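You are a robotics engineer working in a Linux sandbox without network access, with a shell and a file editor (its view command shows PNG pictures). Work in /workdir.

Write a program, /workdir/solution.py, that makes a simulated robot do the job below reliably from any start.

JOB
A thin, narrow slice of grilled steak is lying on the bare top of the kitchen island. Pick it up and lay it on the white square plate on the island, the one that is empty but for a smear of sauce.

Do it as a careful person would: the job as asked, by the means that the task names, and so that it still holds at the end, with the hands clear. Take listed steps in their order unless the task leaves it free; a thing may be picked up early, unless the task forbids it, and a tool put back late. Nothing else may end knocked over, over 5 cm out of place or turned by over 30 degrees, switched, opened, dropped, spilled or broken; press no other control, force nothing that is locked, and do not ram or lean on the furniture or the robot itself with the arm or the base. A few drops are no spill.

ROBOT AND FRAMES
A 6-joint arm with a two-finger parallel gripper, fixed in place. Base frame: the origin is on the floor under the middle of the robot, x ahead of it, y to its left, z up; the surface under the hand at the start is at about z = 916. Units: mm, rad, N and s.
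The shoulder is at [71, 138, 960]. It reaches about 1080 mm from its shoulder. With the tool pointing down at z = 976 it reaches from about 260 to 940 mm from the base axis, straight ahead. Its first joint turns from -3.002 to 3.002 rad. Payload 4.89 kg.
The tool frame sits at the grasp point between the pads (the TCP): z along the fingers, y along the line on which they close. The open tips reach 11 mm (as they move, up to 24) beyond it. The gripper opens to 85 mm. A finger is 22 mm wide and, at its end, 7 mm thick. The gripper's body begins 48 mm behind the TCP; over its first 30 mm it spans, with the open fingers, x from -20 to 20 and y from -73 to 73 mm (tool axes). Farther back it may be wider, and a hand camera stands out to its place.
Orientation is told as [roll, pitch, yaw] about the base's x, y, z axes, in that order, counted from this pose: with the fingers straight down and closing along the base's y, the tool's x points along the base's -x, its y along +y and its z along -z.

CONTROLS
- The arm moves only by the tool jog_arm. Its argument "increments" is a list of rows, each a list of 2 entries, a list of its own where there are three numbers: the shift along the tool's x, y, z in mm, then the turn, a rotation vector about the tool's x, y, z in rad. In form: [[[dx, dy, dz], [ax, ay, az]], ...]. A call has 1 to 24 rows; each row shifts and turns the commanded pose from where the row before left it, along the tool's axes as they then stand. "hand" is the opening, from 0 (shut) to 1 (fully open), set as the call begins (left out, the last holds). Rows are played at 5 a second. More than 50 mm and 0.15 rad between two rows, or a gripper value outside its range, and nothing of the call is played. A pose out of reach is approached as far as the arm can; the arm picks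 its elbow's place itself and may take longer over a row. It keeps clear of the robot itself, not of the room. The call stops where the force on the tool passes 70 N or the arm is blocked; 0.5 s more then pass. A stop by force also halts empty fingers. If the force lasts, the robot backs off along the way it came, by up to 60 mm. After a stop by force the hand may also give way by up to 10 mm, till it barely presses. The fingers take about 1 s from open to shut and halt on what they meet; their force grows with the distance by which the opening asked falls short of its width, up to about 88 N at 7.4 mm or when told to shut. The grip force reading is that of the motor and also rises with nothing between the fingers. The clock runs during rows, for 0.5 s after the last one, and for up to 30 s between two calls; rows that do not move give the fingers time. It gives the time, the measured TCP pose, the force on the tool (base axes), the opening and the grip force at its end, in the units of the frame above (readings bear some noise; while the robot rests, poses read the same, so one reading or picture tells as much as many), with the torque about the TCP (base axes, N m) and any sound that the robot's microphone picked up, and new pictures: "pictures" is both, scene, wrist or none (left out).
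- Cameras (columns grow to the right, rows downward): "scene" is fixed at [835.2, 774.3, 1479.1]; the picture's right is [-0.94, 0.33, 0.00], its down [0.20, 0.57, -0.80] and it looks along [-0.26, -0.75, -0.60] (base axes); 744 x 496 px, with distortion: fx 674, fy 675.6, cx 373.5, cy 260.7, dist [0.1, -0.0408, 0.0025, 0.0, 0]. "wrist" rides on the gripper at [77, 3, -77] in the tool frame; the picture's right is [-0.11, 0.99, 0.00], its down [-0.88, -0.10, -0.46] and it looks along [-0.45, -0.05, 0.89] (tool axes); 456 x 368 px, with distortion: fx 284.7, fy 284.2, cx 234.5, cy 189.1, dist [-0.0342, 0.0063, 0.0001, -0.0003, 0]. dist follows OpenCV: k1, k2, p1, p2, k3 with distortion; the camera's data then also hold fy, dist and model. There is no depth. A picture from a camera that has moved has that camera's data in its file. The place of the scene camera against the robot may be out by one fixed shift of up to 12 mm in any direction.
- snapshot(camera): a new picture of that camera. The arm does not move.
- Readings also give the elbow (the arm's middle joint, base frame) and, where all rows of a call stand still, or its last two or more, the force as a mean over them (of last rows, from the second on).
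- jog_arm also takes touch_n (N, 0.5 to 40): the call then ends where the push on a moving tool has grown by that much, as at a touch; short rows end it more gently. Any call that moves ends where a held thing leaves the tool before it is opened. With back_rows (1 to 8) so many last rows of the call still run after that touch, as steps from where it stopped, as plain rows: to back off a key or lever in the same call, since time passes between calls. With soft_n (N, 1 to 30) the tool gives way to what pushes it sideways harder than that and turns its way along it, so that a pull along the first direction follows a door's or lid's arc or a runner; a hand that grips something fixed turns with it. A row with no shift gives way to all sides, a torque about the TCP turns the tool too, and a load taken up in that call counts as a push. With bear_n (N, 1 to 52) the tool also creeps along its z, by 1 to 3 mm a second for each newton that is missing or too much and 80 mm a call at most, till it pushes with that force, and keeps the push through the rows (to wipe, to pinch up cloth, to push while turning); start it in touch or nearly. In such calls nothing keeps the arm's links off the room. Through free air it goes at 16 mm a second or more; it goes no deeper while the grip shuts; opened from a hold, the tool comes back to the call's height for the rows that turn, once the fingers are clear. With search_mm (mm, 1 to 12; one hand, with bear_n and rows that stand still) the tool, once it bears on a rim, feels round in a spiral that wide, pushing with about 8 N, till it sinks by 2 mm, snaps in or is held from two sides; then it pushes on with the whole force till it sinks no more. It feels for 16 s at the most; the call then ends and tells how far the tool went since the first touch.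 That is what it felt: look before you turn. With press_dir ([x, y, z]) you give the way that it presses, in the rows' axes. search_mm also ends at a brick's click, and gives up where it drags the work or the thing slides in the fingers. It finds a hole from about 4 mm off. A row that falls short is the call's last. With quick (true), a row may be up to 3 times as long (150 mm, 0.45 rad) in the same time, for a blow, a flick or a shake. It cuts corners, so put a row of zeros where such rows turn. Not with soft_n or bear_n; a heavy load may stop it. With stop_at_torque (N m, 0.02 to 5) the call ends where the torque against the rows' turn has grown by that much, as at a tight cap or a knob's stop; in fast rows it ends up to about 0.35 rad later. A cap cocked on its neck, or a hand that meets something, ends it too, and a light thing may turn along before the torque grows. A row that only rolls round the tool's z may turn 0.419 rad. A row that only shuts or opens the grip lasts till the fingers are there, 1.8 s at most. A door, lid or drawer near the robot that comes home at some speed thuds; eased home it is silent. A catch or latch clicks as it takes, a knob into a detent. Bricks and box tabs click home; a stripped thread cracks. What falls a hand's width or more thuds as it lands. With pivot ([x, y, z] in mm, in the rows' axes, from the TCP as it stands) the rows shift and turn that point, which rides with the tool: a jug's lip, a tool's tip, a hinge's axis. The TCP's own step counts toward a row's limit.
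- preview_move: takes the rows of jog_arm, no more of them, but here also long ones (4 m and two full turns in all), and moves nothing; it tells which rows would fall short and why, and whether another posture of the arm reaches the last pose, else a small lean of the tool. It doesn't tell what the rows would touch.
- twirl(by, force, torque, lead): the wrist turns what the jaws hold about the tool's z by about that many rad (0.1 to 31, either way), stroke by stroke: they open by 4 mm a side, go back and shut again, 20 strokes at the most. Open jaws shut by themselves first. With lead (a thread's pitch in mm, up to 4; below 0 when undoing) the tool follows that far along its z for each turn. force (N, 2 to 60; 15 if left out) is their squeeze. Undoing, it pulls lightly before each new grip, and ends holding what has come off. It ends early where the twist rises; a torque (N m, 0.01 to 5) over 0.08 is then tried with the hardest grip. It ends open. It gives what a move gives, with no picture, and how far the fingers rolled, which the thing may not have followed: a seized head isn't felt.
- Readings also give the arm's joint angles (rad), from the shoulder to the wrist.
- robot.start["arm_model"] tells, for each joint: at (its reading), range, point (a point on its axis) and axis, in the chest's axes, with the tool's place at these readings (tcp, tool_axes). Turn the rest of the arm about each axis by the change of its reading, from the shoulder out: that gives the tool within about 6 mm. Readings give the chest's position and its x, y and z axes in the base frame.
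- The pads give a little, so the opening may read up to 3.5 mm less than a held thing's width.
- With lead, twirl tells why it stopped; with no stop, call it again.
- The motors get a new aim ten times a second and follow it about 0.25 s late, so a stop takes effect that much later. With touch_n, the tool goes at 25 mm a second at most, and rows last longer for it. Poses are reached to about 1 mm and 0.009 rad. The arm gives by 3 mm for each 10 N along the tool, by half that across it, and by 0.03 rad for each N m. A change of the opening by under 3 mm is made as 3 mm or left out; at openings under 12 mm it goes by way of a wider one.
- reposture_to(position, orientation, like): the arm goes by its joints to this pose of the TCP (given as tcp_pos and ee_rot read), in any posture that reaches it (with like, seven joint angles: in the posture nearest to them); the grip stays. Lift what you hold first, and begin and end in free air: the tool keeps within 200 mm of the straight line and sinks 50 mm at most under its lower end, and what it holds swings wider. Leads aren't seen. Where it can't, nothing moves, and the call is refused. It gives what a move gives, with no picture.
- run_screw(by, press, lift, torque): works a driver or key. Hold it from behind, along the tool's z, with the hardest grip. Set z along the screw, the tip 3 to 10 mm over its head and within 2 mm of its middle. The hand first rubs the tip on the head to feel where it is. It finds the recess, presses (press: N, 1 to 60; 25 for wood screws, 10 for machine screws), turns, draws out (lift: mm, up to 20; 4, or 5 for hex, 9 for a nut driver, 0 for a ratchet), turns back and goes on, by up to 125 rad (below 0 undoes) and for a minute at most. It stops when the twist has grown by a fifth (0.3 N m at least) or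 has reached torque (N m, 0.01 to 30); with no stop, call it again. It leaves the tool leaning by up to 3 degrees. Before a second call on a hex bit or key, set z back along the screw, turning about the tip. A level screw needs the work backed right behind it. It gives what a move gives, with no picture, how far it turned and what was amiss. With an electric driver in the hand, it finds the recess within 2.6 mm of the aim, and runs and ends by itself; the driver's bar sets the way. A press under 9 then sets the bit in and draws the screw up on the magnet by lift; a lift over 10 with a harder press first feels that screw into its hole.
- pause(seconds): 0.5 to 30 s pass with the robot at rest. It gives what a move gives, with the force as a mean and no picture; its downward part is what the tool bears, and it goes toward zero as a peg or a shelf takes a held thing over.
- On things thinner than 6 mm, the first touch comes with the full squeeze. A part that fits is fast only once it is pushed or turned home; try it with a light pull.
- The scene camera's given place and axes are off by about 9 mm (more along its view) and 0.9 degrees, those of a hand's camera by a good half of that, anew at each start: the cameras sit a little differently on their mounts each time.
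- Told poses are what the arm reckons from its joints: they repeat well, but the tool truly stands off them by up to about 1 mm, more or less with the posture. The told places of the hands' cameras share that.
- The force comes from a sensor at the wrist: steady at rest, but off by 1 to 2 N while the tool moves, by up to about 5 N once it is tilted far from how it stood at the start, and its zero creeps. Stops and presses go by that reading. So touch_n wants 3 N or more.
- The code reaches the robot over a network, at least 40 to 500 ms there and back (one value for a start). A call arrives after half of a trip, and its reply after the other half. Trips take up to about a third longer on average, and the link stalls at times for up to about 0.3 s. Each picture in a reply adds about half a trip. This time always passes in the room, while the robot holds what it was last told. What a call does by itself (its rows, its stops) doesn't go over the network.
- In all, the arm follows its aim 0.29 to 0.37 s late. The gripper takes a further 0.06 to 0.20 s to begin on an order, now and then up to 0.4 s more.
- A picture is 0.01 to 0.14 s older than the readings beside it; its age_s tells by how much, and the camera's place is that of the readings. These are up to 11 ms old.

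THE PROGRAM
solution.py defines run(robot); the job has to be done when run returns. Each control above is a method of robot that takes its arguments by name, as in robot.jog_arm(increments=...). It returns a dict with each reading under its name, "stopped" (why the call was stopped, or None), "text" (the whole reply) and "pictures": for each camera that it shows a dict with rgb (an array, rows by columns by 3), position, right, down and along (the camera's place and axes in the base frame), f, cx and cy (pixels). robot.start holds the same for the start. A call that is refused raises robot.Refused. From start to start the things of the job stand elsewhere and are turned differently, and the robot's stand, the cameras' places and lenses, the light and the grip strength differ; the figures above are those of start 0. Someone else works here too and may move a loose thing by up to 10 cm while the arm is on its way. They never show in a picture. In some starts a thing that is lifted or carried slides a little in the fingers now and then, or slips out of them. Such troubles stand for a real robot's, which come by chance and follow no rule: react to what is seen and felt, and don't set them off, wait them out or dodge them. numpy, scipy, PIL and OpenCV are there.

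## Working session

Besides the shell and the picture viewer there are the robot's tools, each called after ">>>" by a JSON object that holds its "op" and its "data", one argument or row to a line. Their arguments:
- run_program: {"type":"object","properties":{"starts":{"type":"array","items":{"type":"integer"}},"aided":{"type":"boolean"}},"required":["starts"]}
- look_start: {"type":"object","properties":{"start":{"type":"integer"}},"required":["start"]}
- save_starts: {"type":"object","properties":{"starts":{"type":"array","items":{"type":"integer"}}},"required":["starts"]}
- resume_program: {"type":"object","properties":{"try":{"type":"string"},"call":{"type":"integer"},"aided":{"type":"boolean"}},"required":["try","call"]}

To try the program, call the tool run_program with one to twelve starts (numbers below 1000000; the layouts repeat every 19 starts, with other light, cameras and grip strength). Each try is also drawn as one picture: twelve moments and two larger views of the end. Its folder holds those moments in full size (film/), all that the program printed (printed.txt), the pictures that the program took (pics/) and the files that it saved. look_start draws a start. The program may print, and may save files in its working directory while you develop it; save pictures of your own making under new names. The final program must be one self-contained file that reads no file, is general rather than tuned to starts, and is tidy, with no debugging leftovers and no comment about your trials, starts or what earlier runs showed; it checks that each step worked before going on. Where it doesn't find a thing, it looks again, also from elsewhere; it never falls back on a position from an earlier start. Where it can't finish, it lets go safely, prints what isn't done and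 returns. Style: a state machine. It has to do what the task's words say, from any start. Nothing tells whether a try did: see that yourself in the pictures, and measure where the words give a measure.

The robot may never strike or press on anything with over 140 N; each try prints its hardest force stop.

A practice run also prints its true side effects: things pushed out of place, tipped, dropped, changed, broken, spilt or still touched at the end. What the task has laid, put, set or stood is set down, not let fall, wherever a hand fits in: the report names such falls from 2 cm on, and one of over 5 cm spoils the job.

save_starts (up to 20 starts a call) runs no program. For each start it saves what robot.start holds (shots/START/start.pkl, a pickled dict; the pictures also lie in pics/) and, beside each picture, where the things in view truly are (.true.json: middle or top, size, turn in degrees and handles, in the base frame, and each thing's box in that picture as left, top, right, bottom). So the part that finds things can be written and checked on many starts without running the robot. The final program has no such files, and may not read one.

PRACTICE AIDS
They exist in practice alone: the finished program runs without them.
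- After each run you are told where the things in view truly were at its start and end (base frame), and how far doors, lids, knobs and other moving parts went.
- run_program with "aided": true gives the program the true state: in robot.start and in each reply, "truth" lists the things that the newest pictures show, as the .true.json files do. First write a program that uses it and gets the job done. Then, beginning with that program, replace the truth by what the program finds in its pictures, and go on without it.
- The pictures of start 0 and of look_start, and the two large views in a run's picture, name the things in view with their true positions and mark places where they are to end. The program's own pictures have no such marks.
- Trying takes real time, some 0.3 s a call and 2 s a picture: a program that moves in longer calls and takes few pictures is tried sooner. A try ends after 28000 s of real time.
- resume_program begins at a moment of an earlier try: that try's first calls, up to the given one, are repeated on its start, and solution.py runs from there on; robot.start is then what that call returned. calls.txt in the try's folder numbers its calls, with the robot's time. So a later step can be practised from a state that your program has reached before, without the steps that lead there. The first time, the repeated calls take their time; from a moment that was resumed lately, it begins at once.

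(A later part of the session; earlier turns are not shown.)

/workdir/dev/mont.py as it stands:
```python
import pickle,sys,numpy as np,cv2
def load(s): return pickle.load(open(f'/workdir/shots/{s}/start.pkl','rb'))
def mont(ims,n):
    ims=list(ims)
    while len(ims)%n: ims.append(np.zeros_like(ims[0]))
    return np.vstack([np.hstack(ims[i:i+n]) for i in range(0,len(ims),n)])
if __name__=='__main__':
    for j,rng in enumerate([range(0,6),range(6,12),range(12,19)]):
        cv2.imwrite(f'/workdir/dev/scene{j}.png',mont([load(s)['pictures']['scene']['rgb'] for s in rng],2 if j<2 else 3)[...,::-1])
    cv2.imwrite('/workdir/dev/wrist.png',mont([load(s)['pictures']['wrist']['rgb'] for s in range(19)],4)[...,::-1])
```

```bash
cd /workdir; cat > solution.py <<'E'
import numpy as np, pickle
from scipy.spatial.transform import Rotation as Rot
R0=np.diag([-1.,1,-1])
def Rof(rpy): return Rot.from_euler('xyz',rpy).as_matrix()@R0
class A:
    def __init__(s,robot): s.r=robot; s.s=robot.start; s.log=[]
    def jog(s,rows,tag='',**k):
        s.s=s.r.jog_arm(increments=rows,**k); d=s.s
        print(tag,d['t'],d['tcp_pos'],d['ee_rot'],'F',d['contact_force'],'T',d['torque'],'op',d['opening'],d['finger_force'],d['stopped'])
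        return d
    def go(s,p,yaw=0,step=45,tag='',pitch=0,**k):
        p0=np.array(s.s['tcp_pos']); Ra=Rof(s.s['ee_rot']); Rb=Rof([0,pitch,yaw])
        rv=Rot.from_matrix(Ra.T@Rb).as_rotvec(); d=np.array(p)-p0
        n=int(max(1,np.ceil(np.linalg.norm(d)/step),np.ceil(np.linalg.norm(rv)/.13)))
        rows=[];R=Ra
        for i in range(n):
            rows.append([(R.T@d/n).tolist(),(rv/n).tolist()]); R=R@Rot.from_rotvec(rv/n).as_matrix()
        print('  want',np.round(p,1))
        return s.jog(rows,tag,**k)
Z=[[0,0,0],[0,0,0]]
def run(robot):
    a=A(robot)
    T={t['name']:t for t in robot.start['truth']} if isinstance(robot.start['truth'],list) else {t['name']:t for t in robot.start['truth']['things']}
    def upd(d):
        tr=d['truth']; tr=tr if isinstance(tr,list) else tr['things']
        for t in tr:
            T[t['name']]=t
            if 'grilled' in t['name']: print('   ',t)
    st=T['small grilled steak']; pl=T['square plate']; zt=pl['foot_top_z'][0]
    c=np.array(st['centre'])
    upd(a.go([c[0]+20,c[1],zt+270],tag='over',pictures='both')); print(a.s['text'])
    st=T['small grilled steak'];c=np.array(st['centre']);k=np.array(st['corners']); d=k[0]+k[3]-k[1]-k[2]; yaw=np.arctan2(d[1],d[0])
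    upd(a.go([c[0]-20,c[1],zt+130],yaw,tag='near',pictures='wrist'))
    upd(a.go([c[0],c[1],zt+60],yaw,tag='near',pictures='wrist'))
    upd(a.go([c[0],c[1],zt],yaw,step=4,tag='touch',pictures='both',touch_n=4)); print(a.s['text'])
    z=a.s['tcp_pos'][2]
    a.jog([Z,Z,Z],'still')
    a.go([c[0],c[1],z+13],yaw,tag='up')
    for w in range(62,20,-3):
        d=a.jog([Z,Z],f'close {w}',hand=w/85)
        if d['finger_force']>12 : break
    upd(a.jog([Z,Z],'held',pictures='both'))
    upd(a.go([c[0],c[1],z+30],yaw,step=10,tag='lift',pictures='both'))
    a.jog([Z,Z,Z],'still')
    upd(a.go([c[0],c[1],z+55],yaw,step=10,tag='lift',pictures='both'))
    p=T['square plate']['centre']
    upd(a.go([p[0],p[1],z+55],yaw,step=20,tag='carry',pictures='both'))
    upd(a.go([p[0],p[1],z+5],yaw,step=3,tag='down',pictures='both',touch_n=3))
    upd(a.jog([Z,Z],'open',hand=.85,pictures='both'))
    upd(a.go([p[0],p[1],z+200],yaw,step=30,tag='away',pictures='both'))
E
```

```text
(no output)
```

>>> {"op": "run_program", "data": {
  "starts": [0],
  "aided": true
}}

```text
start 0: the program ran to its end; ended at 46 s after 26 calls; force stops 0; side effects: none; picture: runs/002_start0/film.png
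truly, at the start (base frame, mm): small grilled steak middle [531.0, 301.0, 925.0]; square plate middle [712.0, 255.0, 928.0], turned 0.0 degrees; fork middle [400.0, -1.0, 923.0], turned 101.0 degrees; fork middle [388.0, 338.0, 923.0], turned 91.0 degrees; leaf dish middle [731.0, 18.0, 931.0], turned 59.0 degrees; tongs middle [470.0, -219.0, 931.0], turned -55.0 degrees
truly, at the end (base frame, mm): small grilled steak middle [712.0, 256.0, 931.0]; square plate middle [712.0, 255.0, 928.0], turned 0.0 degrees; bottle cap middle [926.0, 157.0, 1117.0], turned -59.0 degrees; barbecue sauce bottle middle [926.0, 157.0, 1020.0], turned -59.0 degrees; leaf dish middle [731.0, 18.0, 931.0], turned 59.0 degrees; cork stopper middle [998.0, 179.0, 931.0], turned -136.0 degrees; fork middle [388.0, 338.0, 923.0], turned 91.0 degrees; fork middle [400.0, -1.0, 923.0], turned 101.0 degrees
.2, 300.8, 941.3] [-0.003, 0.001, 0.035] F [0.1, -0.3, 2.9] T [0.01, 0.04, -0.01] op 30.0 12.0 None
    {'name': 'small grilled steak', 'centre': [531.0, 301.0, 926.0], 'corners': [[577.0, 323.0, 928.0], [471.0, 312.0, 920.0], [480.0, 277.0, 920.0], [576.0, 284.0, 928.0]], 'top_z': 942.0}
  want [531.  301.  956.8]
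lift 32.0 [530.5, 301.8, 955.3] [0.005, 0.0, 0.044] F [-0.4, 0.1, -1.0] T [-0.02, -0.04, -0.01] op 29.5 10.4 None
    {'name': 'small grilled steak', 'centre': [530.0, 302.0, 938.0], 'corners': [[576.0, 324.0, 940.0], [471.0, 312.0, 932.0], [475.0, 282.0, 935.0], [576.0, 285.0, 939.0]], 'top_z': 955.0}
still 33.6 [530.7, 301.8, 955.3] [0.005, 0.0, 0.044] F [-0.1, 0.0, -1.1] T [0.0, 0.0, -0.01] op 29.5 8.9 None
  want [531.  301.  981.8]
lift 35.0 [530.7, 300.6, 981.8] [-0.003, 0.002, 0.033] F [0.0, -0.3, -1.4] T [0.03, 0.0, -0.03] op 29.5 9.5 None
    {'name': 'small grilled steak', 'centre': [531.0, 301.0, 963.0], 'corners': [[577.0, 322.0, 963.0], [471.0, 312.0, 956.0], [480.0, 277.0, 957.0], [576.0, 283.0, 963.0]], 'top_z': 979.0}
  want [712.  255.  981.8]
carry 38.1 [712.9, 254.7, 981.9] [0.002, -0.005, 0.033] F [0.3, 0.1, -1.6] T [-0.03, 0.05, -0.02] op 29.5 8.8 None
    {'name': 'small grilled steak', 'centre': [713.0, 255.0, 963.0], 'corners': [[759.0, 276.0, 963.0], [654.0, 266.0, 955.0], [658.0, 236.0, 958.0], [758.0, 238.0, 962.0]], 'top_z': 979.0}
  want [712.  255.  931.8]
down 41.8 [711.7, 255.3, 950.5] [0.005, 0.001, 0.042] F [0.5, 0.0, -0.2] T [-0.03, 0.07, 0.0] op 29.5 9.5 stopped in row 14: the force on the tool changed by as much as was asked; the commanded pose now lies on the row's line, as far along as the tool got
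    {'name': 'small grilled steak', 'centre': [712.0, 255.0, 933.0], 'corners': [[758.0, 278.0, 933.0], [652.0, 266.0, 926.0], [661.0, 232.0, 926.0], [757.0, 239.0, 933.0]], 'top_z': 949.0}
open 43.8 [711.7, 255.4, 950.1] [-0.002, 0.003, 0.042] F [0.2, 0.2, 0.0] T [-0.05, 0.03, 0.0] op 72.5 0.0 None
    {'name': 'small grilled steak', 'centre': [712.0, 256.0, 932.0], 'corners': [[756.0, 277.0, 933.0], [654.0, 266.0, 926.0], [663.0, 232.0, 927.0], [756.0, 240.0, 933.0]], 'top_z': 945.0}
  want [ 712.   255.  1126.8]
away 46.1 [711.7, 254.8, 1126.7] [-0.001, 0.0, 0.033] F [0.4, 0.2, -0.4] T [-0.06, 0.06, -0.02] op 72.5 0.1 None
    {'name': 'small grilled steak', 'centre': [712.0, 256.0, 931.0], 'corners': [[756.0, 277.0, 933.0], [654.0, 266.0, 926.0], [663.0, 232.0, 927.0], [756.0, 240.0, 933.0]], 'top_z': 945.0}
```

```bash
cd /workdir; ls runs runs/*; cut -c1-330 runs/002_start0/printed.txt | head -70; ls runs/002_start0/pics
```

```text
runs:
002_start0

runs/002_start0:
calls.txt
film
film.png
pics
printed.txt
solution.py
  want [ 551.  301. 1186.]
over 2.1 [550.6, 301.3, 1185.8] [0.0, 0.0, 0.0] F [0.3, -0.4, -0.1] T [0.04, 0.04, 0.0] op 85.2 0.1 None
    {'name': 'small grilled steak', 'centre': [531.0, 301.0, 925.0], 'corners': [[575.0, 320.0, 927.0], [475.0, 314.0, 920.0], [482.0, 280.0, 921.0], [572.0, 281.0, 930.0]], 'top_z': 938.0}
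t: 2.1
tcp_pos: [550.6, 301.3, 1185.8]
ee_rot: [0.0, 0.0, 0.0]
contact_force: [0.3, -0.4, -0.1]
torque: [0.04, 0.04, 0.0]
opening: 85.2
finger_force: 0.1
joint angles: [0.316, 0.168, 0.0, 1.278, 1.445, 1.571, 0.316]
elbow: [125.9, 29.0, 1379.0]
joints allow a turn about the tool's z of: [2.618, -3.316]
chest position: [0.2, 0.0, 960.1]
chest axes: [[1.0, 0.0001, 0.0], [-0.0001, 1.0, 0.0], [0.0, 0.0, 1.0]]
  want [ 511.  301. 1046.]
near 4.0 [511.1, 300.1, 1046.5] [-0.004, -0.002, 0.037] F [0.5, 0.2, 0.7] T [-0.04, 0.08, 0.0] op 85.2 0.1 None
    {'name': 'small grilled steak', 'centre': [531.0, 301.0, 925.0], 'corners': [[575.0, 320.0, 927.0], [475.0, 314.0, 920.0], [482.0, 280.0, 921.0], [572.0, 281.0, 930.0]], 'top_z': 938.0}
  want [531. 301. 976.]
near 5.3 [530.6, 301.4, 976.1] [0.0, 0.007, 0.035] F [0.2, 0.0, 0.3] T [0.0, 0.04, 0.01] op 85.2 0.0 None
    {'name': 'small grilled steak', 'centre': [531.0, 301.0, 925.0], 'corners': [[575.0, 320.0, 927.0], [475.0, 314.0, 920.0], [482.0, 280.0, 921.0], [572.0, 281.0, 930.0]], 'top_z': 938.0}
  want [531. 301. 916.]
touch 9.4 [531.3, 301.4, 926.8] [0.003, -0.005, 0.035] F [0.4, 0.4, 1.5] T [-0.04, 0.01, 0.02] op 85.2 0.2 stopped in row 15: the force on the tool changed by as much as was asked; the commanded pose now lies on the row's line, as far along as the tool got
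    {'name': 'small grilled steak', 'centre': [531.0, 301.0, 925.0], 'corners': [[575.0, 320.0, 927.0], [475.0, 314.0, 920.0], [482.0, 280.0, 921.0], [572.0, 281.0, 930.0]], 'top_z': 938.0}
t: 9.4
tcp_pos: [531.3, 301.4, 926.8]
ee_rot: [0.003, -0.005, 0.035]
contact_force: [0.4, 0.4, 1.5]
torque: [-0.04, 0.01, 0.02]
opening: 85.2
finger_force: 0.2
joint angles: [0.326, 0.253, 0.0, 1.864, 2.122, 1.569, 0.291]
elbow: [158.1, 41.1, 1371.9]
joints allow a turn about the tool's z of: [2.618, -3.316]
chest position: [0.2, 0.0, 960.1]
chest axes: [[1.0, 0.0, 0.0], [0.0, 1.0, 0.0], [0.0, 0.0, 1.0]]
stopped in row 15: the force on the tool changed by as much as was asked; the commanded pose now lies on the row's line, as far along as the tool got
still 11.1 [531.3, 301.4, 926.8] [0.004, -0.005, 0.037] F [0.4, 0.2, 1.3] T [-0.03, 0.03, 0.02] op 85.2 0.4 None
  want [531.  301.  939.8]
up 12.2 [530.8, 301.0, 939.7] [-0.004, -0.002, 0.037] F [0.5, -0.2, -0.4] T [0.03, 0.08, -0.01] op 85.2 0.0 None
close 62 14.0 [530.8, 301.1, 939.6] [-0.004, -0.002, 0.037] F [0.8, -0.3, -0.2] T [0.05, 0.12, -0.01] op 62.4 0.1 None
close 59 15.3 [530.8, 301.1, 939.6] [-0.004, -0.002, 0.037] F [0.1, -0.2, -0.3] T [0.02, 0.02, 0.0] op 59.3 0.1 None
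close 56 16.6 [530.8, 301.1, 939.6] [-0.004, -0.002, 0.037] F [0.5, -0.3, -0.2] T [0.04, 0.09, -0.01] op 56.4 0.1 None
close 53 17.9 [530.8, 301.0, 939.6] [-0.004, -0.002, 0.037] F [0.1, -0.3, -0.4] T [0.0, 0.02, -0.01] op 53.3 0.5 None
close 50 19.1 [530.8, 301.0, 939.8] [-0.005, -0.002, 0.035] F [0.6, -0.4, 0.1] T [0.0, 0.08, -0.01] op 50.4 0.8 None
close 47 20.6 [530.9, 300.9, 940.1] [-0.002, 0.005, 0.035] F [0.8, -0.2, 0.5] T [0.01, 0.08, -0.01] op 46.8 2.2 None
close 44 22.0 [530.8, 301.1, 940.4] [-0.002, 0.005, 0.035] F [0.6, -0.2, 0.7] T [-0.01, 0.06, -0.01] op 43.9 3.6 None
close 41 23.5 [530.9, 301.0, 940.3] [-0.002, 0.005, 0.035] F [0.5, -0.2, 1.4] T [-0.01, 0.08, -0.01] op 40.3 4.8 None
close 38 25.0 [530.9, 301.0, 940.4] [-0.002, 0.005, 0.035] F [0.7, -0.5, 2.5] T [0.04, 0.11, -0.01] op 38.4 6.9 None
close 35 26.4 [530.9, 301.0, 940.7] [-0.002, 0.004, 0.035] F [0.5, 0.0, 3.2] T [-0.02, 0.09, -0.02] op 35.3 8.5 None
close 32 27.8 [531.2, 300.9, 941.0] [-0.003, 0.004, 0.035] F [0.5, 0.0, 3.0] T [-0.04, 0.1, -0.01] op 32.4 10.4 None
close 29 29.3 [531.2, 300.8, 941.4] [-0.003, 0.001, 0.035] F [0.9, -0.2, 2.8] T [-0.01, 0.15, -0.01] op 30.0 12.7 None
held 30.5 [531.2, 300.8, 941.3] [-0.003, 0.001, 0.035] F [0.1, -0.3, 2.9] T [0.01, 0.04, -0.01] op 30.0 12.0 None
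    {'name': 'small grilled steak', 'centre': [531.0, 301.0, 926.0], 'corners': [[577.0, 323.0, 928.0], [471.0, 312.0, 920.0], [480.0, 277.0, 920.0], [576.0, 284.0, 928.0]], 'top_z': 942.0}
  want [531.  301.  956.8]
lift 32.0 [530.5, 301.8, 955.3] [0.005, 0.0, 0.044] F [-0.4, 0.1, -1.0] T [-0.02, -0.04, -0.01] op 29.5 10.4 None
    {'name': 'small grilled steak', 'centre': [530.0, 302.0, 938.0], 'corners': [[576.0, 324.0, 940.0], [471.0, 312.0, 932.0], [475.0, 282.0, 935.0], [576.0, 285.0, 939.0]], 'top_z': 955.0}
still 33.6 [530.7, 301.8, 955.3] [0.005, 0.0, 0.044] F [-0.1, 0.0, -1.1] T [0.0, 0.0, -0.01] op 29.5 8.9 None
  want [531.  301.  981.8]
lift 35.0 [530.7, 300.6, 981.8] [-0.003, 0.002, 0.033] F [0.0, -0.3, -1.4] T [0.03, 0.0, -0.03] op 29.5 9.5 None
    {'name': 'small grilled steak', 'centre': [531.0, 301.0, 963.0], 'corners': [[577.0, 322.0, 963.0], [471.0, 312.0, 956.0], [480.0, 277.0, 957.0], [576.0, 283.0, 963.0]], 'top_z': 979.0}
  want [712.  255.  981.8]
carry 38.1 [712.9, 254.7, 981.9] [0.002, -0.005, 0.033] F [0.3, 0.1, -1.6] T [-0.03, 0.05, -0.02] op 29.5 8.8 None
    {'name': 'small grilled steak', 'centre': [713.0, 255.0, 963.0], 'corners': [[759.0, 276.0, 963.0], [654.0, 266.0, 955.0], [658.0, 236.0, 958.0], [758.0, 238.0, 962.0]], 'top_z': 979.0}
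  want [712.  255.  931.8]
down 41.8 [711.7, 255.3, 950.5] [0.005, 0.001, 0.042] F [0.5, 0.0, -0.2] T [-0.03, 0.07, 0.0] op 29.5 9.5 stopped in row 14: the force on the tool changed by as much as was asked; the commanded pose now lies on the row's line, as far along as the tool got
    {'name': 'small grilled steak', 'centre': [712.0, 255.0, 933.0], 'corners': [[758.0, 278.0, 933.0], [652.0, 266.0, 926.0], [661.0, 232.0, 926.0], [757.0, 239.0, 933.0]], 'top_z': 949.0}
open 43.8 [711.7, 255.4, 950.1] [-0.002, 0.003, 0.042] F [0.2, 0.2, 0.0] T [-0.05, 0.03, 0.0] op 72.5 0.0 None
    {'name': 'small grilled steak', 'centre': [712.0, 256.0, 932.0], 'corners': [[756.0, 277.0, 933.0], [654.0, 266.0, 926.0], [663.0, 232.0, 927.0], [756.0, 240.0, 933.0]], 'top_z': 945.0}
  want [ 712.   255.  1126.8]
000_scene.json
000_scene.png
000_wrist.json
000_wrist.png
001_scene.json
001_scene.png
001_wrist.json
001_wrist.png
002_wrist.json
002_wrist.png
003_wrist.json
003_wrist.png
004_scene.json
004_scene.png
004_wrist.json
004_wrist.png
022_scene.json
022_scene.png
022_wrist.json
022_wrist.png
023_scene.json
023_scene.png
023_wrist.json
023_wrist.png
025_scene.json
025_scene.png
025_wrist.json
025_wrist.png
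026_scene.json
026_scene.png
026_wrist.json
026_wrist.png
027_scene.json
027_scene.png
027_wrist.json
027_wrist.png
028_scene.json
028_scene.png
028_wrist.json
028_wrist.png
029_scene.json
029_scene.png
029_wrist.json
029_wrist.png
```

View /workdir/runs/002_start0/film.png

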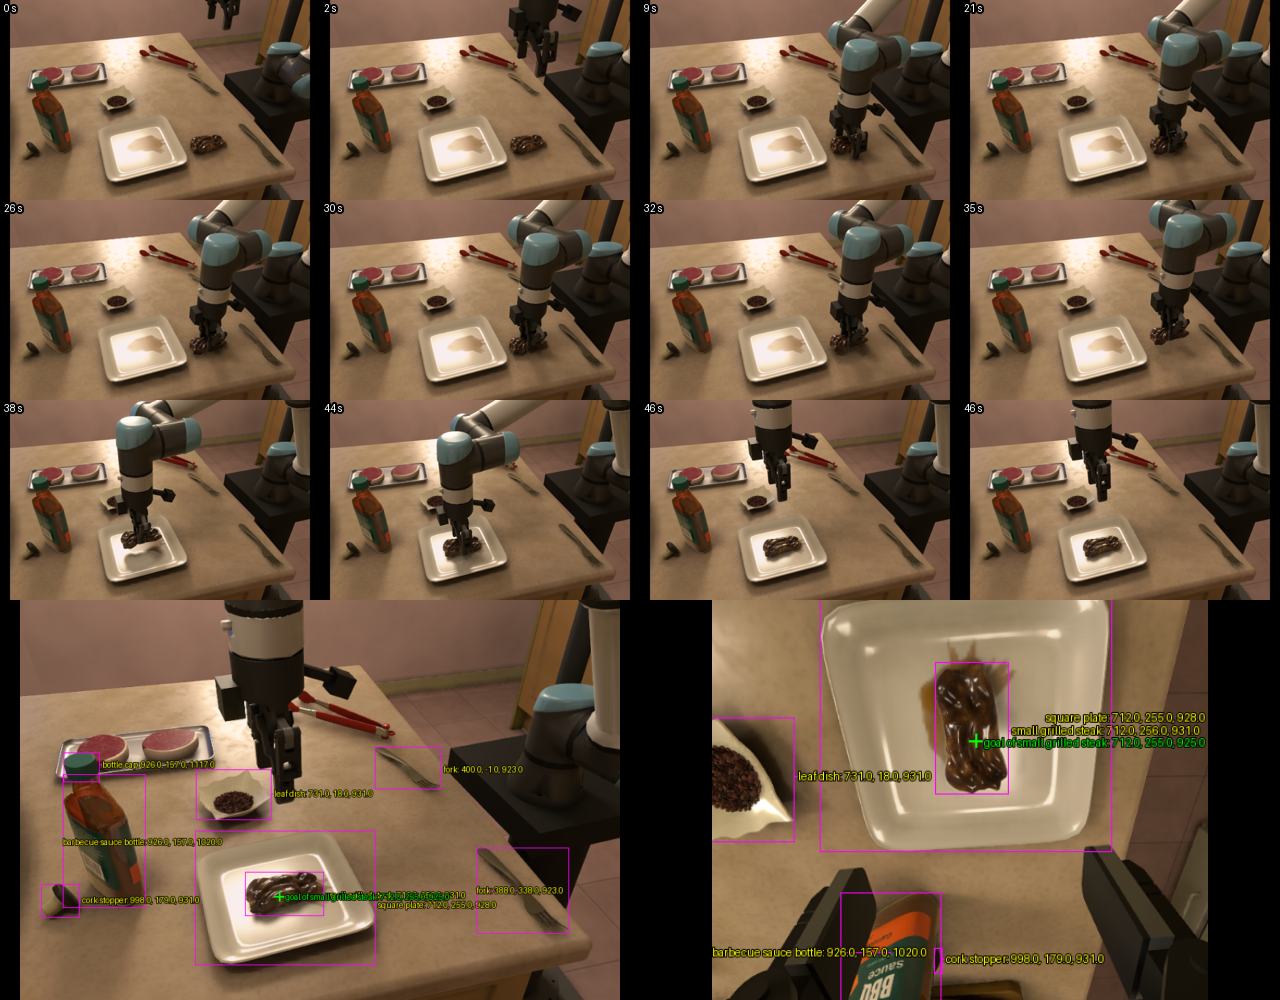

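```bash
cd /workdir; cat > dev/rm.py <<'E'
import sys,glob,cv2,numpy as np
sys.path.insert(0,'/workdir/dev')
from mont import mont
d=sys.argv[1]; cam=sys.argv[2] if len(sys.argv)>2 else 'wrist'
ims=[]
for f in sorted(glob.glob(f'/workdir/runs/{d}*/pics/*_{cam}.png')):
    im=cv2.imread(f); cv2.putText(im,f.split('/')[-1][:3],(5,20),0,.6,(255,255,0),2); ims.append(im)
m=mont(ims,4 if cam=='wrist' else 3)
s=min(1,1500/m.shape[1]); cv2.imwrite('/workdir/dev/m.png',cv2.resize(m,None,fx=s,fy=s,interpolation=cv2.INTER_AREA))
E
python dev/rm.py 002; cat runs/002_start0/calls.txt | cut -c1-200 | head -8; cat runs/002_start0/pics/002_wrist.json
```

```text
1 2.1 s jog_arm
2 4.0 s jog_arm
3 5.3 s jog_arm
4 9.4 s jog_arm
5 11.1 s jog_arm
6 12.2 s jog_arm
7 14.0 s jog_arm
8 15.3 s jog_arm
{"position": [434.3, 300.8, 1123.6], "right": [0.0763, 0.9971, -0.0061], "down": [0.8857, -0.0649, 0.4598], "along": [0.458, -0.0405, -0.888], "f": 284.7, "cx": 234.5, "cy": 189.1, "fy": 284.2, "dist": [-0.0342, 0.0063, 0.0001, -0.0003, 0], "model": "radial", "age_s": 0.022}
```

View /workdir/dev/m.png

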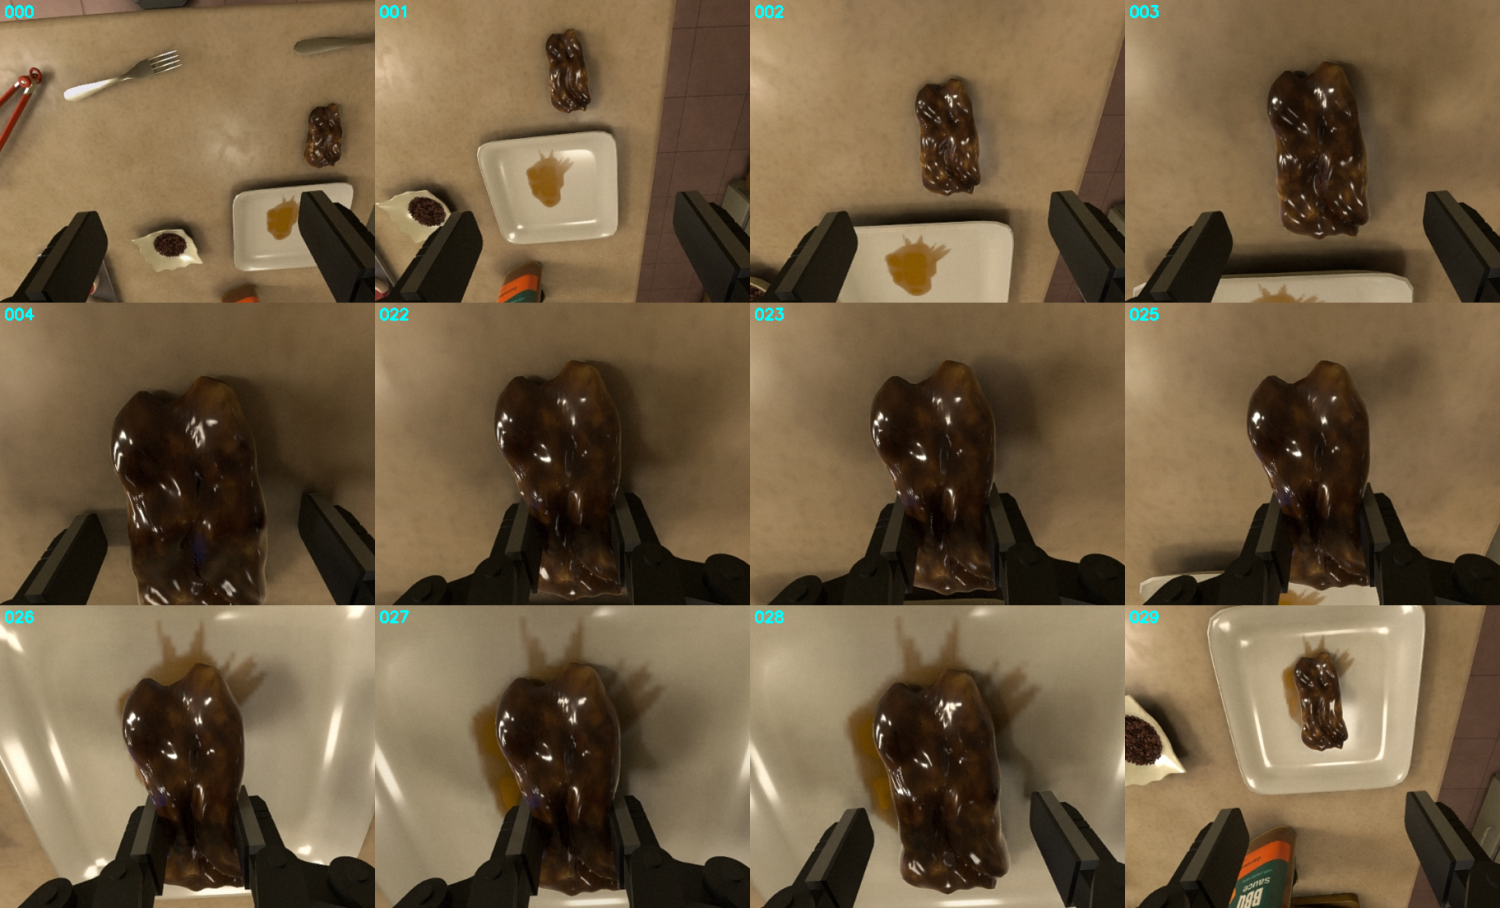

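>>> {"op": "save_starts", "data": {
  "starts": [19,20,21,22,23,24,25,26,27,28,29,30,31,32,33,34,35,36,37,38]
}}

```text
shots/19: start.pkl, pics/000_scene.true.json, pics/000_wrist.true.json
shots/20: start.pkl, pics/000_scene.true.json, pics/000_wrist.true.json
shots/21: start.pkl, pics/000_scene.true.json, pics/000_wrist.true.json
shots/22: start.pkl, pics/000_scene.true.json, pics/000_wrist.true.json
shots/23: start.pkl, pics/000_scene.true.json, pics/000_wrist.true.json
shots/24: start.pkl, pics/000_scene.true.json, pics/000_wrist.true.json
shots/25: start.pkl, pics/000_scene.true.json, pics/000_wrist.true.json
shots/26: start.pkl, pics/000_scene.true.json, pics/000_wrist.true.json
shots/27: start.pkl, pics/000_scene.true.json, pics/000_wrist.true.json
shots/28: start.pkl, pics/000_scene.true.json, pics/000_wrist.true.json
shots/29: start.pkl, pics/000_scene.true.json, pics/000_wrist.true.json
shots/30: start.pkl, pics/000_scene.true.json, pics/000_wrist.true.json
shots/31: start.pkl, pics/000_scene.true.json, pics/000_wrist.true.json
shots/32: start.pkl, pics/000_scene.true.json, pics/000_wrist.true.json
shots/33: start.pkl, pics/000_scene.true.json, pics/000_wrist.true.json
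shots/34: start.pkl, pics/000_scene.true.json, pics/000_wrist.true.json
shots/35: start.pkl, pics/000_scene.true.json, pics/000_wrist.true.json
shots/36: start.pkl, pics/000_scene.true.json, pics/000_wrist.true.json
shots/37: start.pkl, pics/000_scene.true.json, pics/000_wrist.true.json
shots/38: start.pkl, pics/000_scene.true.json, pics/000_wrist.true.json
```

>>> {"op": "save_starts", "data": {
  "starts": [39,40,41,42,43,44,45,46,47,48,49,50,51,52,53,54,55,56,57,58]
}}

```text
shots/39: start.pkl, pics/000_scene.true.json, pics/000_wrist.true.json
shots/40: start.pkl, pics/000_scene.true.json, pics/000_wrist.true.json
shots/41: start.pkl, pics/000_scene.true.json, pics/000_wrist.true.json
shots/42: start.pkl, pics/000_scene.true.json, pics/000_wrist.true.json
shots/43: start.pkl, pics/000_scene.true.json, pics/000_wrist.true.json
shots/44: start.pkl, pics/000_scene.true.json, pics/000_wrist.true.json
shots/45: start.pkl, pics/000_scene.true.json, pics/000_wrist.true.json
shots/46: start.pkl, pics/000_scene.true.json, pics/000_wrist.true.json
shots/47: start.pkl, pics/000_scene.true.json, pics/000_wrist.true.json
shots/48: start.pkl, pics/000_scene.true.json, pics/000_wrist.true.json
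shots/49: start.pkl, pics/000_scene.true.json, pics/000_wrist.true.json
shots/50: start.pkl, pics/000_scene.true.json, pics/000_wrist.true.json
shots/51: start.pkl, pics/000_scene.true.json, pics/000_wrist.true.json
shots/52: start.pkl, pics/000_scene.true.json, pics/000_wrist.true.json
shots/53: start.pkl, pics/000_scene.true.json, pics/000_wrist.true.json
shots/54: start.pkl, pics/000_scene.true.json, pics/000_wrist.true.json
shots/55: start.pkl, pics/000_scene.true.json, pics/000_wrist.true.json
shots/56: start.pkl, pics/000_scene.true.json, pics/000_wrist.true.json
shots/57: start.pkl, pics/000_scene.true.json, pics/000_wrist.true.json
shots/58: start.pkl, pics/000_scene.true.json, pics/000_wrist.true.json
```

>>> {"op": "save_starts", "data": {
  "starts": [59,60,61,62,63,64,65,66,67,68,69,70,71,72,73,74,75,76,77,78]
}}

```text
shots/59: start.pkl, pics/000_scene.true.json, pics/000_wrist.true.json
shots/60: start.pkl, pics/000_scene.true.json, pics/000_wrist.true.json
shots/61: start.pkl, pics/000_scene.true.json, pics/000_wrist.true.json
shots/62: start.pkl, pics/000_scene.true.json, pics/000_wrist.true.json
shots/63: start.pkl, pics/000_scene.true.json, pics/000_wrist.true.json
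shots/64: start.pkl, pics/000_scene.true.json, pics/000_wrist.true.json
shots/65: start.pkl, pics/000_scene.true.json, pics/000_wrist.true.json
shots/66: start.pkl, pics/000_scene.true.json, pics/000_wrist.true.json
shots/67: start.pkl, pics/000_scene.true.json, pics/000_wrist.true.json
shots/68: start.pkl, pics/000_scene.true.json, pics/000_wrist.true.json
shots/69: start.pkl, pics/000_scene.true.json, pics/000_wrist.true.json
shots/70: start.pkl, pics/000_scene.true.json, pics/000_wrist.true.json
shots/71: start.pkl, pics/000_scene.true.json, pics/000_wrist.true.json
shots/72: start.pkl, pics/000_scene.true.json, pics/000_wrist.true.json
shots/73: start.pkl, pics/000_scene.true.json, pics/000_wrist.true.json
shots/74: start.pkl, pics/000_scene.true.json, pics/000_wrist.true.json
shots/75: start.pkl, pics/000_scene.true.json, pics/000_wrist.true.json
shots/76: start.pkl, pics/000_scene.true.json, pics/000_wrist.true.json
shots/77: start.pkl, pics/000_scene.true.json, pics/000_wrist.true.json
shots/78: start.pkl, pics/000_scene.true.json, pics/000_wrist.true.json
```

```bash
cd /workdir; python - <<'E'
s=open('solution.py').read()
i=s.index("    def upd(d):")
s=s[:i]+'''    LOG=[]
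    def upd(d):
        tr=d['truth']; tr=tr if isinstance(tr,list) else tr['things']
        LOG.append(d); pickle.dump(LOG,open('log.pkl','wb'))
        for t in tr:
            if t['name'] in T and t['name'] not in('fork','raw steak','small grilled steak') and np.linalg.norm(np.array(t['centre'])-T[t['name']]['centre'])>3: print('MOVED',T[t['name']],t)
            T[t['name']]=t
            if 'grilled' in t['name']: print('    steak',t['centre'],t['top_z'],[k[2] for k in t['corners']])
    def steak():
        st=T['small grilled steak'];c=np.array(st['centre']);k=np.array(st['corners'])[:,:2]; k=k-k.mean(0); d=np.linalg.svd(k)[2][0]; return c,np.arctan(d[1]/d[0])
    zt=T['square plate']['foot_top_z'][0]
    upd(robot.start)
    c,yaw=steak()
    upd(a.go([c[0],c[1],zt+290],tag='over',pictures='both'))
    c,yaw=steak()
    upd(a.go([c[0],c[1],zt+90],yaw,tag='near',pictures='both'))
    c,yaw=steak()
    a.go([c[0],c[1],zt+45],yaw,tag='near',hand=.9)
    upd(a.go([c[0],c[1],zt],yaw,step=4,tag='touch',pictures='wrist',touch_n=4))
    z=a.s['tcp_pos'][2]
    a.go([c[0],c[1],z+9],yaw,tag='up')
    for w in range(54,20,-4):
        d=a.jog([Z,Z],f'close {w}',hand=w/85)
        if d['finger_force']>3.5 : break
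    upd(a.go([c[0],c[1],z+52],yaw,step=10,tag='lift',pictures='both'))
    p=T['square plate']['centre']
    upd(a.go([p[0],p[1],z+52],yaw,step=20,tag='carry',pictures='both'))
    upd(a.go([p[0],p[1],z+5],yaw,step=3,tag='down',pictures='wrist',touch_n=3))
    a.jog([Z,Z],'open',hand=.85)
    upd(a.go([p[0]-60,p[1],z+260],yaw,step=30,tag='away',pictures='both'))
    print(' '*2500)
'''
s=s.replace("        print('  want',np.round(p,1))\n","").replace(",'T',d['torque']","").replace("d['stopped'])","(d['stopped'] or '')[:90])")
open('solution.py','w').write(s)
E
```

```text
(no output)
```

>>> {"op": "run_program", "data": {
  "starts": [1,2,6,7,9,11,13,16],
  "aided": true
}}

```text
start 1: the program ran to its end; ended at 32 s after 14 calls; force stops 0; side effects: none; picture: runs/006_start1/film.png
truly, at the start (base frame, mm): small grilled steak middle [487.0, 443.0, 926.0]; square plate middle [685.0, 453.0, 929.0], turned 92.0 degrees; tongs middle [497.0, -46.0, 931.0], turned -35.0 degrees; fork middle [370.0, 194.0, 923.0], turned 117.0 degrees; leaf dish middle [773.0, 138.0, 932.0], turned -38.0 degrees; bottle cap middle [859.0, 301.0, 1118.0], turned 38.0 degrees; raw steak middle [817.0, -36.0, 931.0]
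truly, at the end (base frame, mm): small grilled steak middle [685.0, 454.0, 932.0]; square plate middle [685.0, 453.0, 929.0], turned 92.0 degrees; bottle cap middle [859.0, 301.0, 1118.0], turned 38.0 degrees; barbecue sauce bottle middle [859.0, 301.0, 1020.0], turned 38.0 degrees; fork middle [394.0, 475.0, 923.0], turned 93.0 degrees; cork stopper middle [964.0, 367.0, 931.0], turned -130.0 degrees; leaf dish middle [773.0, 138.0, 932.0], turned -38.0 degrees; fork middle [370.0, 194.0, 923.0], turned 117.0 degrees

start 2: the program ran to its end; ended at 28 s after 14 calls; force stops 0; side effects: none; picture: runs/006_start2/film.png
truly, at the start (base frame, mm): small grilled steak middle [518.0, 390.0, 916.0]; square plate middle [713.0, 341.0, 919.0], turned 90.0 degrees; fork middle [432.0, 399.0, 913.0], turned 83.0 degrees; fork middle [417.0, 110.0, 913.0], turned 113.0 degrees
truly, at the end (base frame, mm): small grilled steak middle [713.0, 341.0, 922.0]; square plate middle [713.0, 341.0, 919.0], turned 90.0 degrees; fork middle [432.0, 399.0, 913.0], turned 83.0 degrees; barbecue sauce bottle middle [916.0, 200.0, 1010.0], turned -45.0 degrees; leaf dish middle [809.0, 126.0, 922.0], turned 56.0 degrees; fork middle [417.0, 110.0, 913.0], turned 113.0 degrees; cork stopper middle [991.0, 293.0, 921.0], turned -133.0 degrees

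start 6: the program ran to its end; ended at 33 s after 14 calls; force stops 0; side effects: none; picture: runs/006_start6/film.png
truly, at the start (base frame, mm): small grilled steak middle [564.0, 369.0, 924.0]; square plate middle [755.0, 375.0, 927.0], turned 81.0 degrees; tongs middle [642.0, -116.0, 929.0], turned 15.0 degrees; fork middle [438.0, 112.0, 921.0], turned 107.0 degrees
truly, at the end (base frame, mm): small grilled steak middle [755.0, 374.0, 930.0]; square plate middle [755.0, 375.0, 927.0], turned 81.0 degrees; bottle cap middle [957.0, 200.0, 1116.0], turned -64.0 degrees; fork middle [448.0, 415.0, 921.0], turned 149.0 degrees; barbecue sauce bottle middle [957.0, 200.0, 1018.0], turned -64.0 degrees; leaf dish middle [802.0, 106.0, 930.0], turned -43.0 degrees; cork stopper middle [1042.0, 294.0, 929.0], turned -130.0 degrees

start 7: the program ran to its end; ended at 36 s after 14 calls; force stops 0; side effects: none; picture: runs/006_start7/film.png
truly, at the start (base frame, mm): small grilled steak middle [511.0, 391.0, 918.0]; square plate middle [728.0, 417.0, 921.0], turned -175.0 degrees; tongs middle [585.0, -109.0, 923.0], turned 50.0 degrees; raw steak middle [819.0, -101.0, 923.0]; fork middle [407.0, 135.0, 915.0], turned 96.0 degrees; leaf dish middle [777.0, 81.0, 924.0], turned 63.0 degrees; steel meat tray middle [881.0, -102.0, 915.0], turned -1.0 degrees
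truly, at the end (base frame, mm): small grilled steak middle [730.0, 416.0, 924.0]; square plate middle [728.0, 417.0, 921.0], turned -175.0 degrees; bottle cap middle [878.0, 265.0, 1110.0], turned -2.0 degrees; barbecue sauce bottle middle [878.0, 265.0, 1012.0], turned -2.0 degrees; cork stopper middle [984.0, 294.0, 923.0], turned -133.0 degrees; leaf dish middle [777.0, 81.0, 924.0], turned 63.0 degrees

start 9: the program ran to its end; ended at 30 s after 14 calls; force stops 0; side effects: none; picture: runs/006_start9/film.png
truly, at the start (base frame, mm): small grilled steak middle [590.0, 297.0, 928.0]; square plate middle [768.0, 260.0, 931.0], turned -84.0 degrees; fork middle [479.0, 341.0, 925.0], turned 45.0 degrees; fork middle [426.0, -38.0, 925.0], turned 106.0 degrees; tongs middle [506.0, -170.0, 933.0], turned 3.0 degrees
truly, at the end (base frame, mm): small grilled steak middle [768.0, 260.0, 934.0]; square plate middle [768.0, 260.0, 931.0], turned -84.0 degrees; barbecue sauce bottle middle [927.0, 83.0, 1022.0], turned 19.0 degrees; fork middle [479.0, 341.0, 925.0], turned 45.0 degrees; leaf dish middle [778.0, -26.0, 934.0], turned 48.0 degrees; cork stopper middle [1052.0, 156.0, 933.0], turned -138.0 degrees

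start 11: the program ran to its end; ended at 36 s after 13 calls; force stops 0; side effects: none; picture: runs/006_start11/film.png
truly, at the start (base frame, mm): small grilled steak middle [554.0, 380.0, 927.0]; square plate middle [714.0, 319.0, 930.0], turned -3.0 degrees; tongs middle [497.0, -161.0, 932.0], turned -56.0 degrees; raw steak middle [828.0, -133.0, 933.0]; fork middle [427.0, 124.0, 925.0], turned 129.0 degrees; steel meat tray middle [890.0, -137.0, 925.0], turned -5.0 degrees
truly, at the end (base frame, mm): small grilled steak middle [716.0, 319.0, 933.0]; square plate middle [714.0, 319.0, 930.0], turned -3.0 degrees; bottle cap middle [892.0, 213.0, 1119.0], turned -37.0 degrees; barbecue sauce bottle middle [892.0, 213.0, 1021.0], turned -37.0 degrees; fork middle [441.0, 432.0, 925.0], turned 116.0 degrees; leaf dish middle [824.0, 117.0, 933.0], turned 21.0 degrees; fork middle [427.0, 124.0, 925.0], turned 129.0 degrees; cork stopper middle [1020.0, 250.0, 932.0], turned -137.0 degrees

start 13: the program ran to its end; ended at 34 s after 14 calls; force stops 0; side effects: none; picture: runs/006_start13/film.png
truly, at the start (base frame, mm): small grilled steak middle [457.0, 467.0, 929.0]; square plate middle [645.0, 458.0, 932.0], turned 16.0 degrees; tongs middle [543.0, -54.0, 935.0], turned 24.0 degrees; raw steak middle [809.0, 5.0, 935.0]; fork middle [348.0, 228.0, 927.0], turned 98.0 degrees; steel meat tray middle [871.0, 11.0, 927.0], turned 5.0 degrees; leaf dish middle [764.0, 189.0, 935.0], turned 37.0 degrees
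truly, at the end (base frame, mm): small grilled steak middle [645.0, 458.0, 936.0]; square plate middle [645.0, 458.0, 932.0], turned 16.0 degrees; bottle cap middle [892.0, 309.0, 1121.0], turned -34.0 degrees; fork middle [308.0, 488.0, 927.0], turned 108.0 degrees; barbecue sauce bottle middle [892.0, 309.0, 1024.0], turned -34.0 degrees; leaf dish middle [764.0, 189.0, 935.0], turned 37.0 degrees; fork middle [348.0, 228.0, 927.0], turned 98.0 degrees; cork stopper middle [937.0, 414.0, 935.0], turned -127.0 degrees

start 16: the program ran to its end; ended at 35 s after 15 calls; force stops 0; side effects: none; picture: runs/006_start16/film.png
truly, at the start (base frame, mm): small grilled steak middle [528.0, 309.0, 921.0]; square plate middle [725.0, 340.0, 924.0], turned -178.0 degrees; tongs middle [488.0, -236.0, 926.0], turned -16.0 degrees; fork middle [382.0, 5.0, 918.0], turned 100.0 degrees; raw steak middle [817.0, -195.0, 926.0]; leaf dish middle [765.0, 81.0, 927.0], turned -54.0 degrees; steel meat tray middle [878.0, -198.0, 918.0], turned -3.0 degrees
truly, at the end (base frame, mm): small grilled steak middle [725.0, 340.0, 927.0]; square plate middle [725.0, 340.0, 924.0], turned -178.0 degrees; fork middle [415.0, 297.0, 918.0], turned 96.0 degrees; leaf dish middle [765.0, 81.0, 927.0], turned -54.0 degrees; barbecue sauce bottle middle [927.0, 94.0, 1015.0], turned 26.0 degrees; cork stopper middle [997.0, 194.0, 926.0], turned -135.0 degrees
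```

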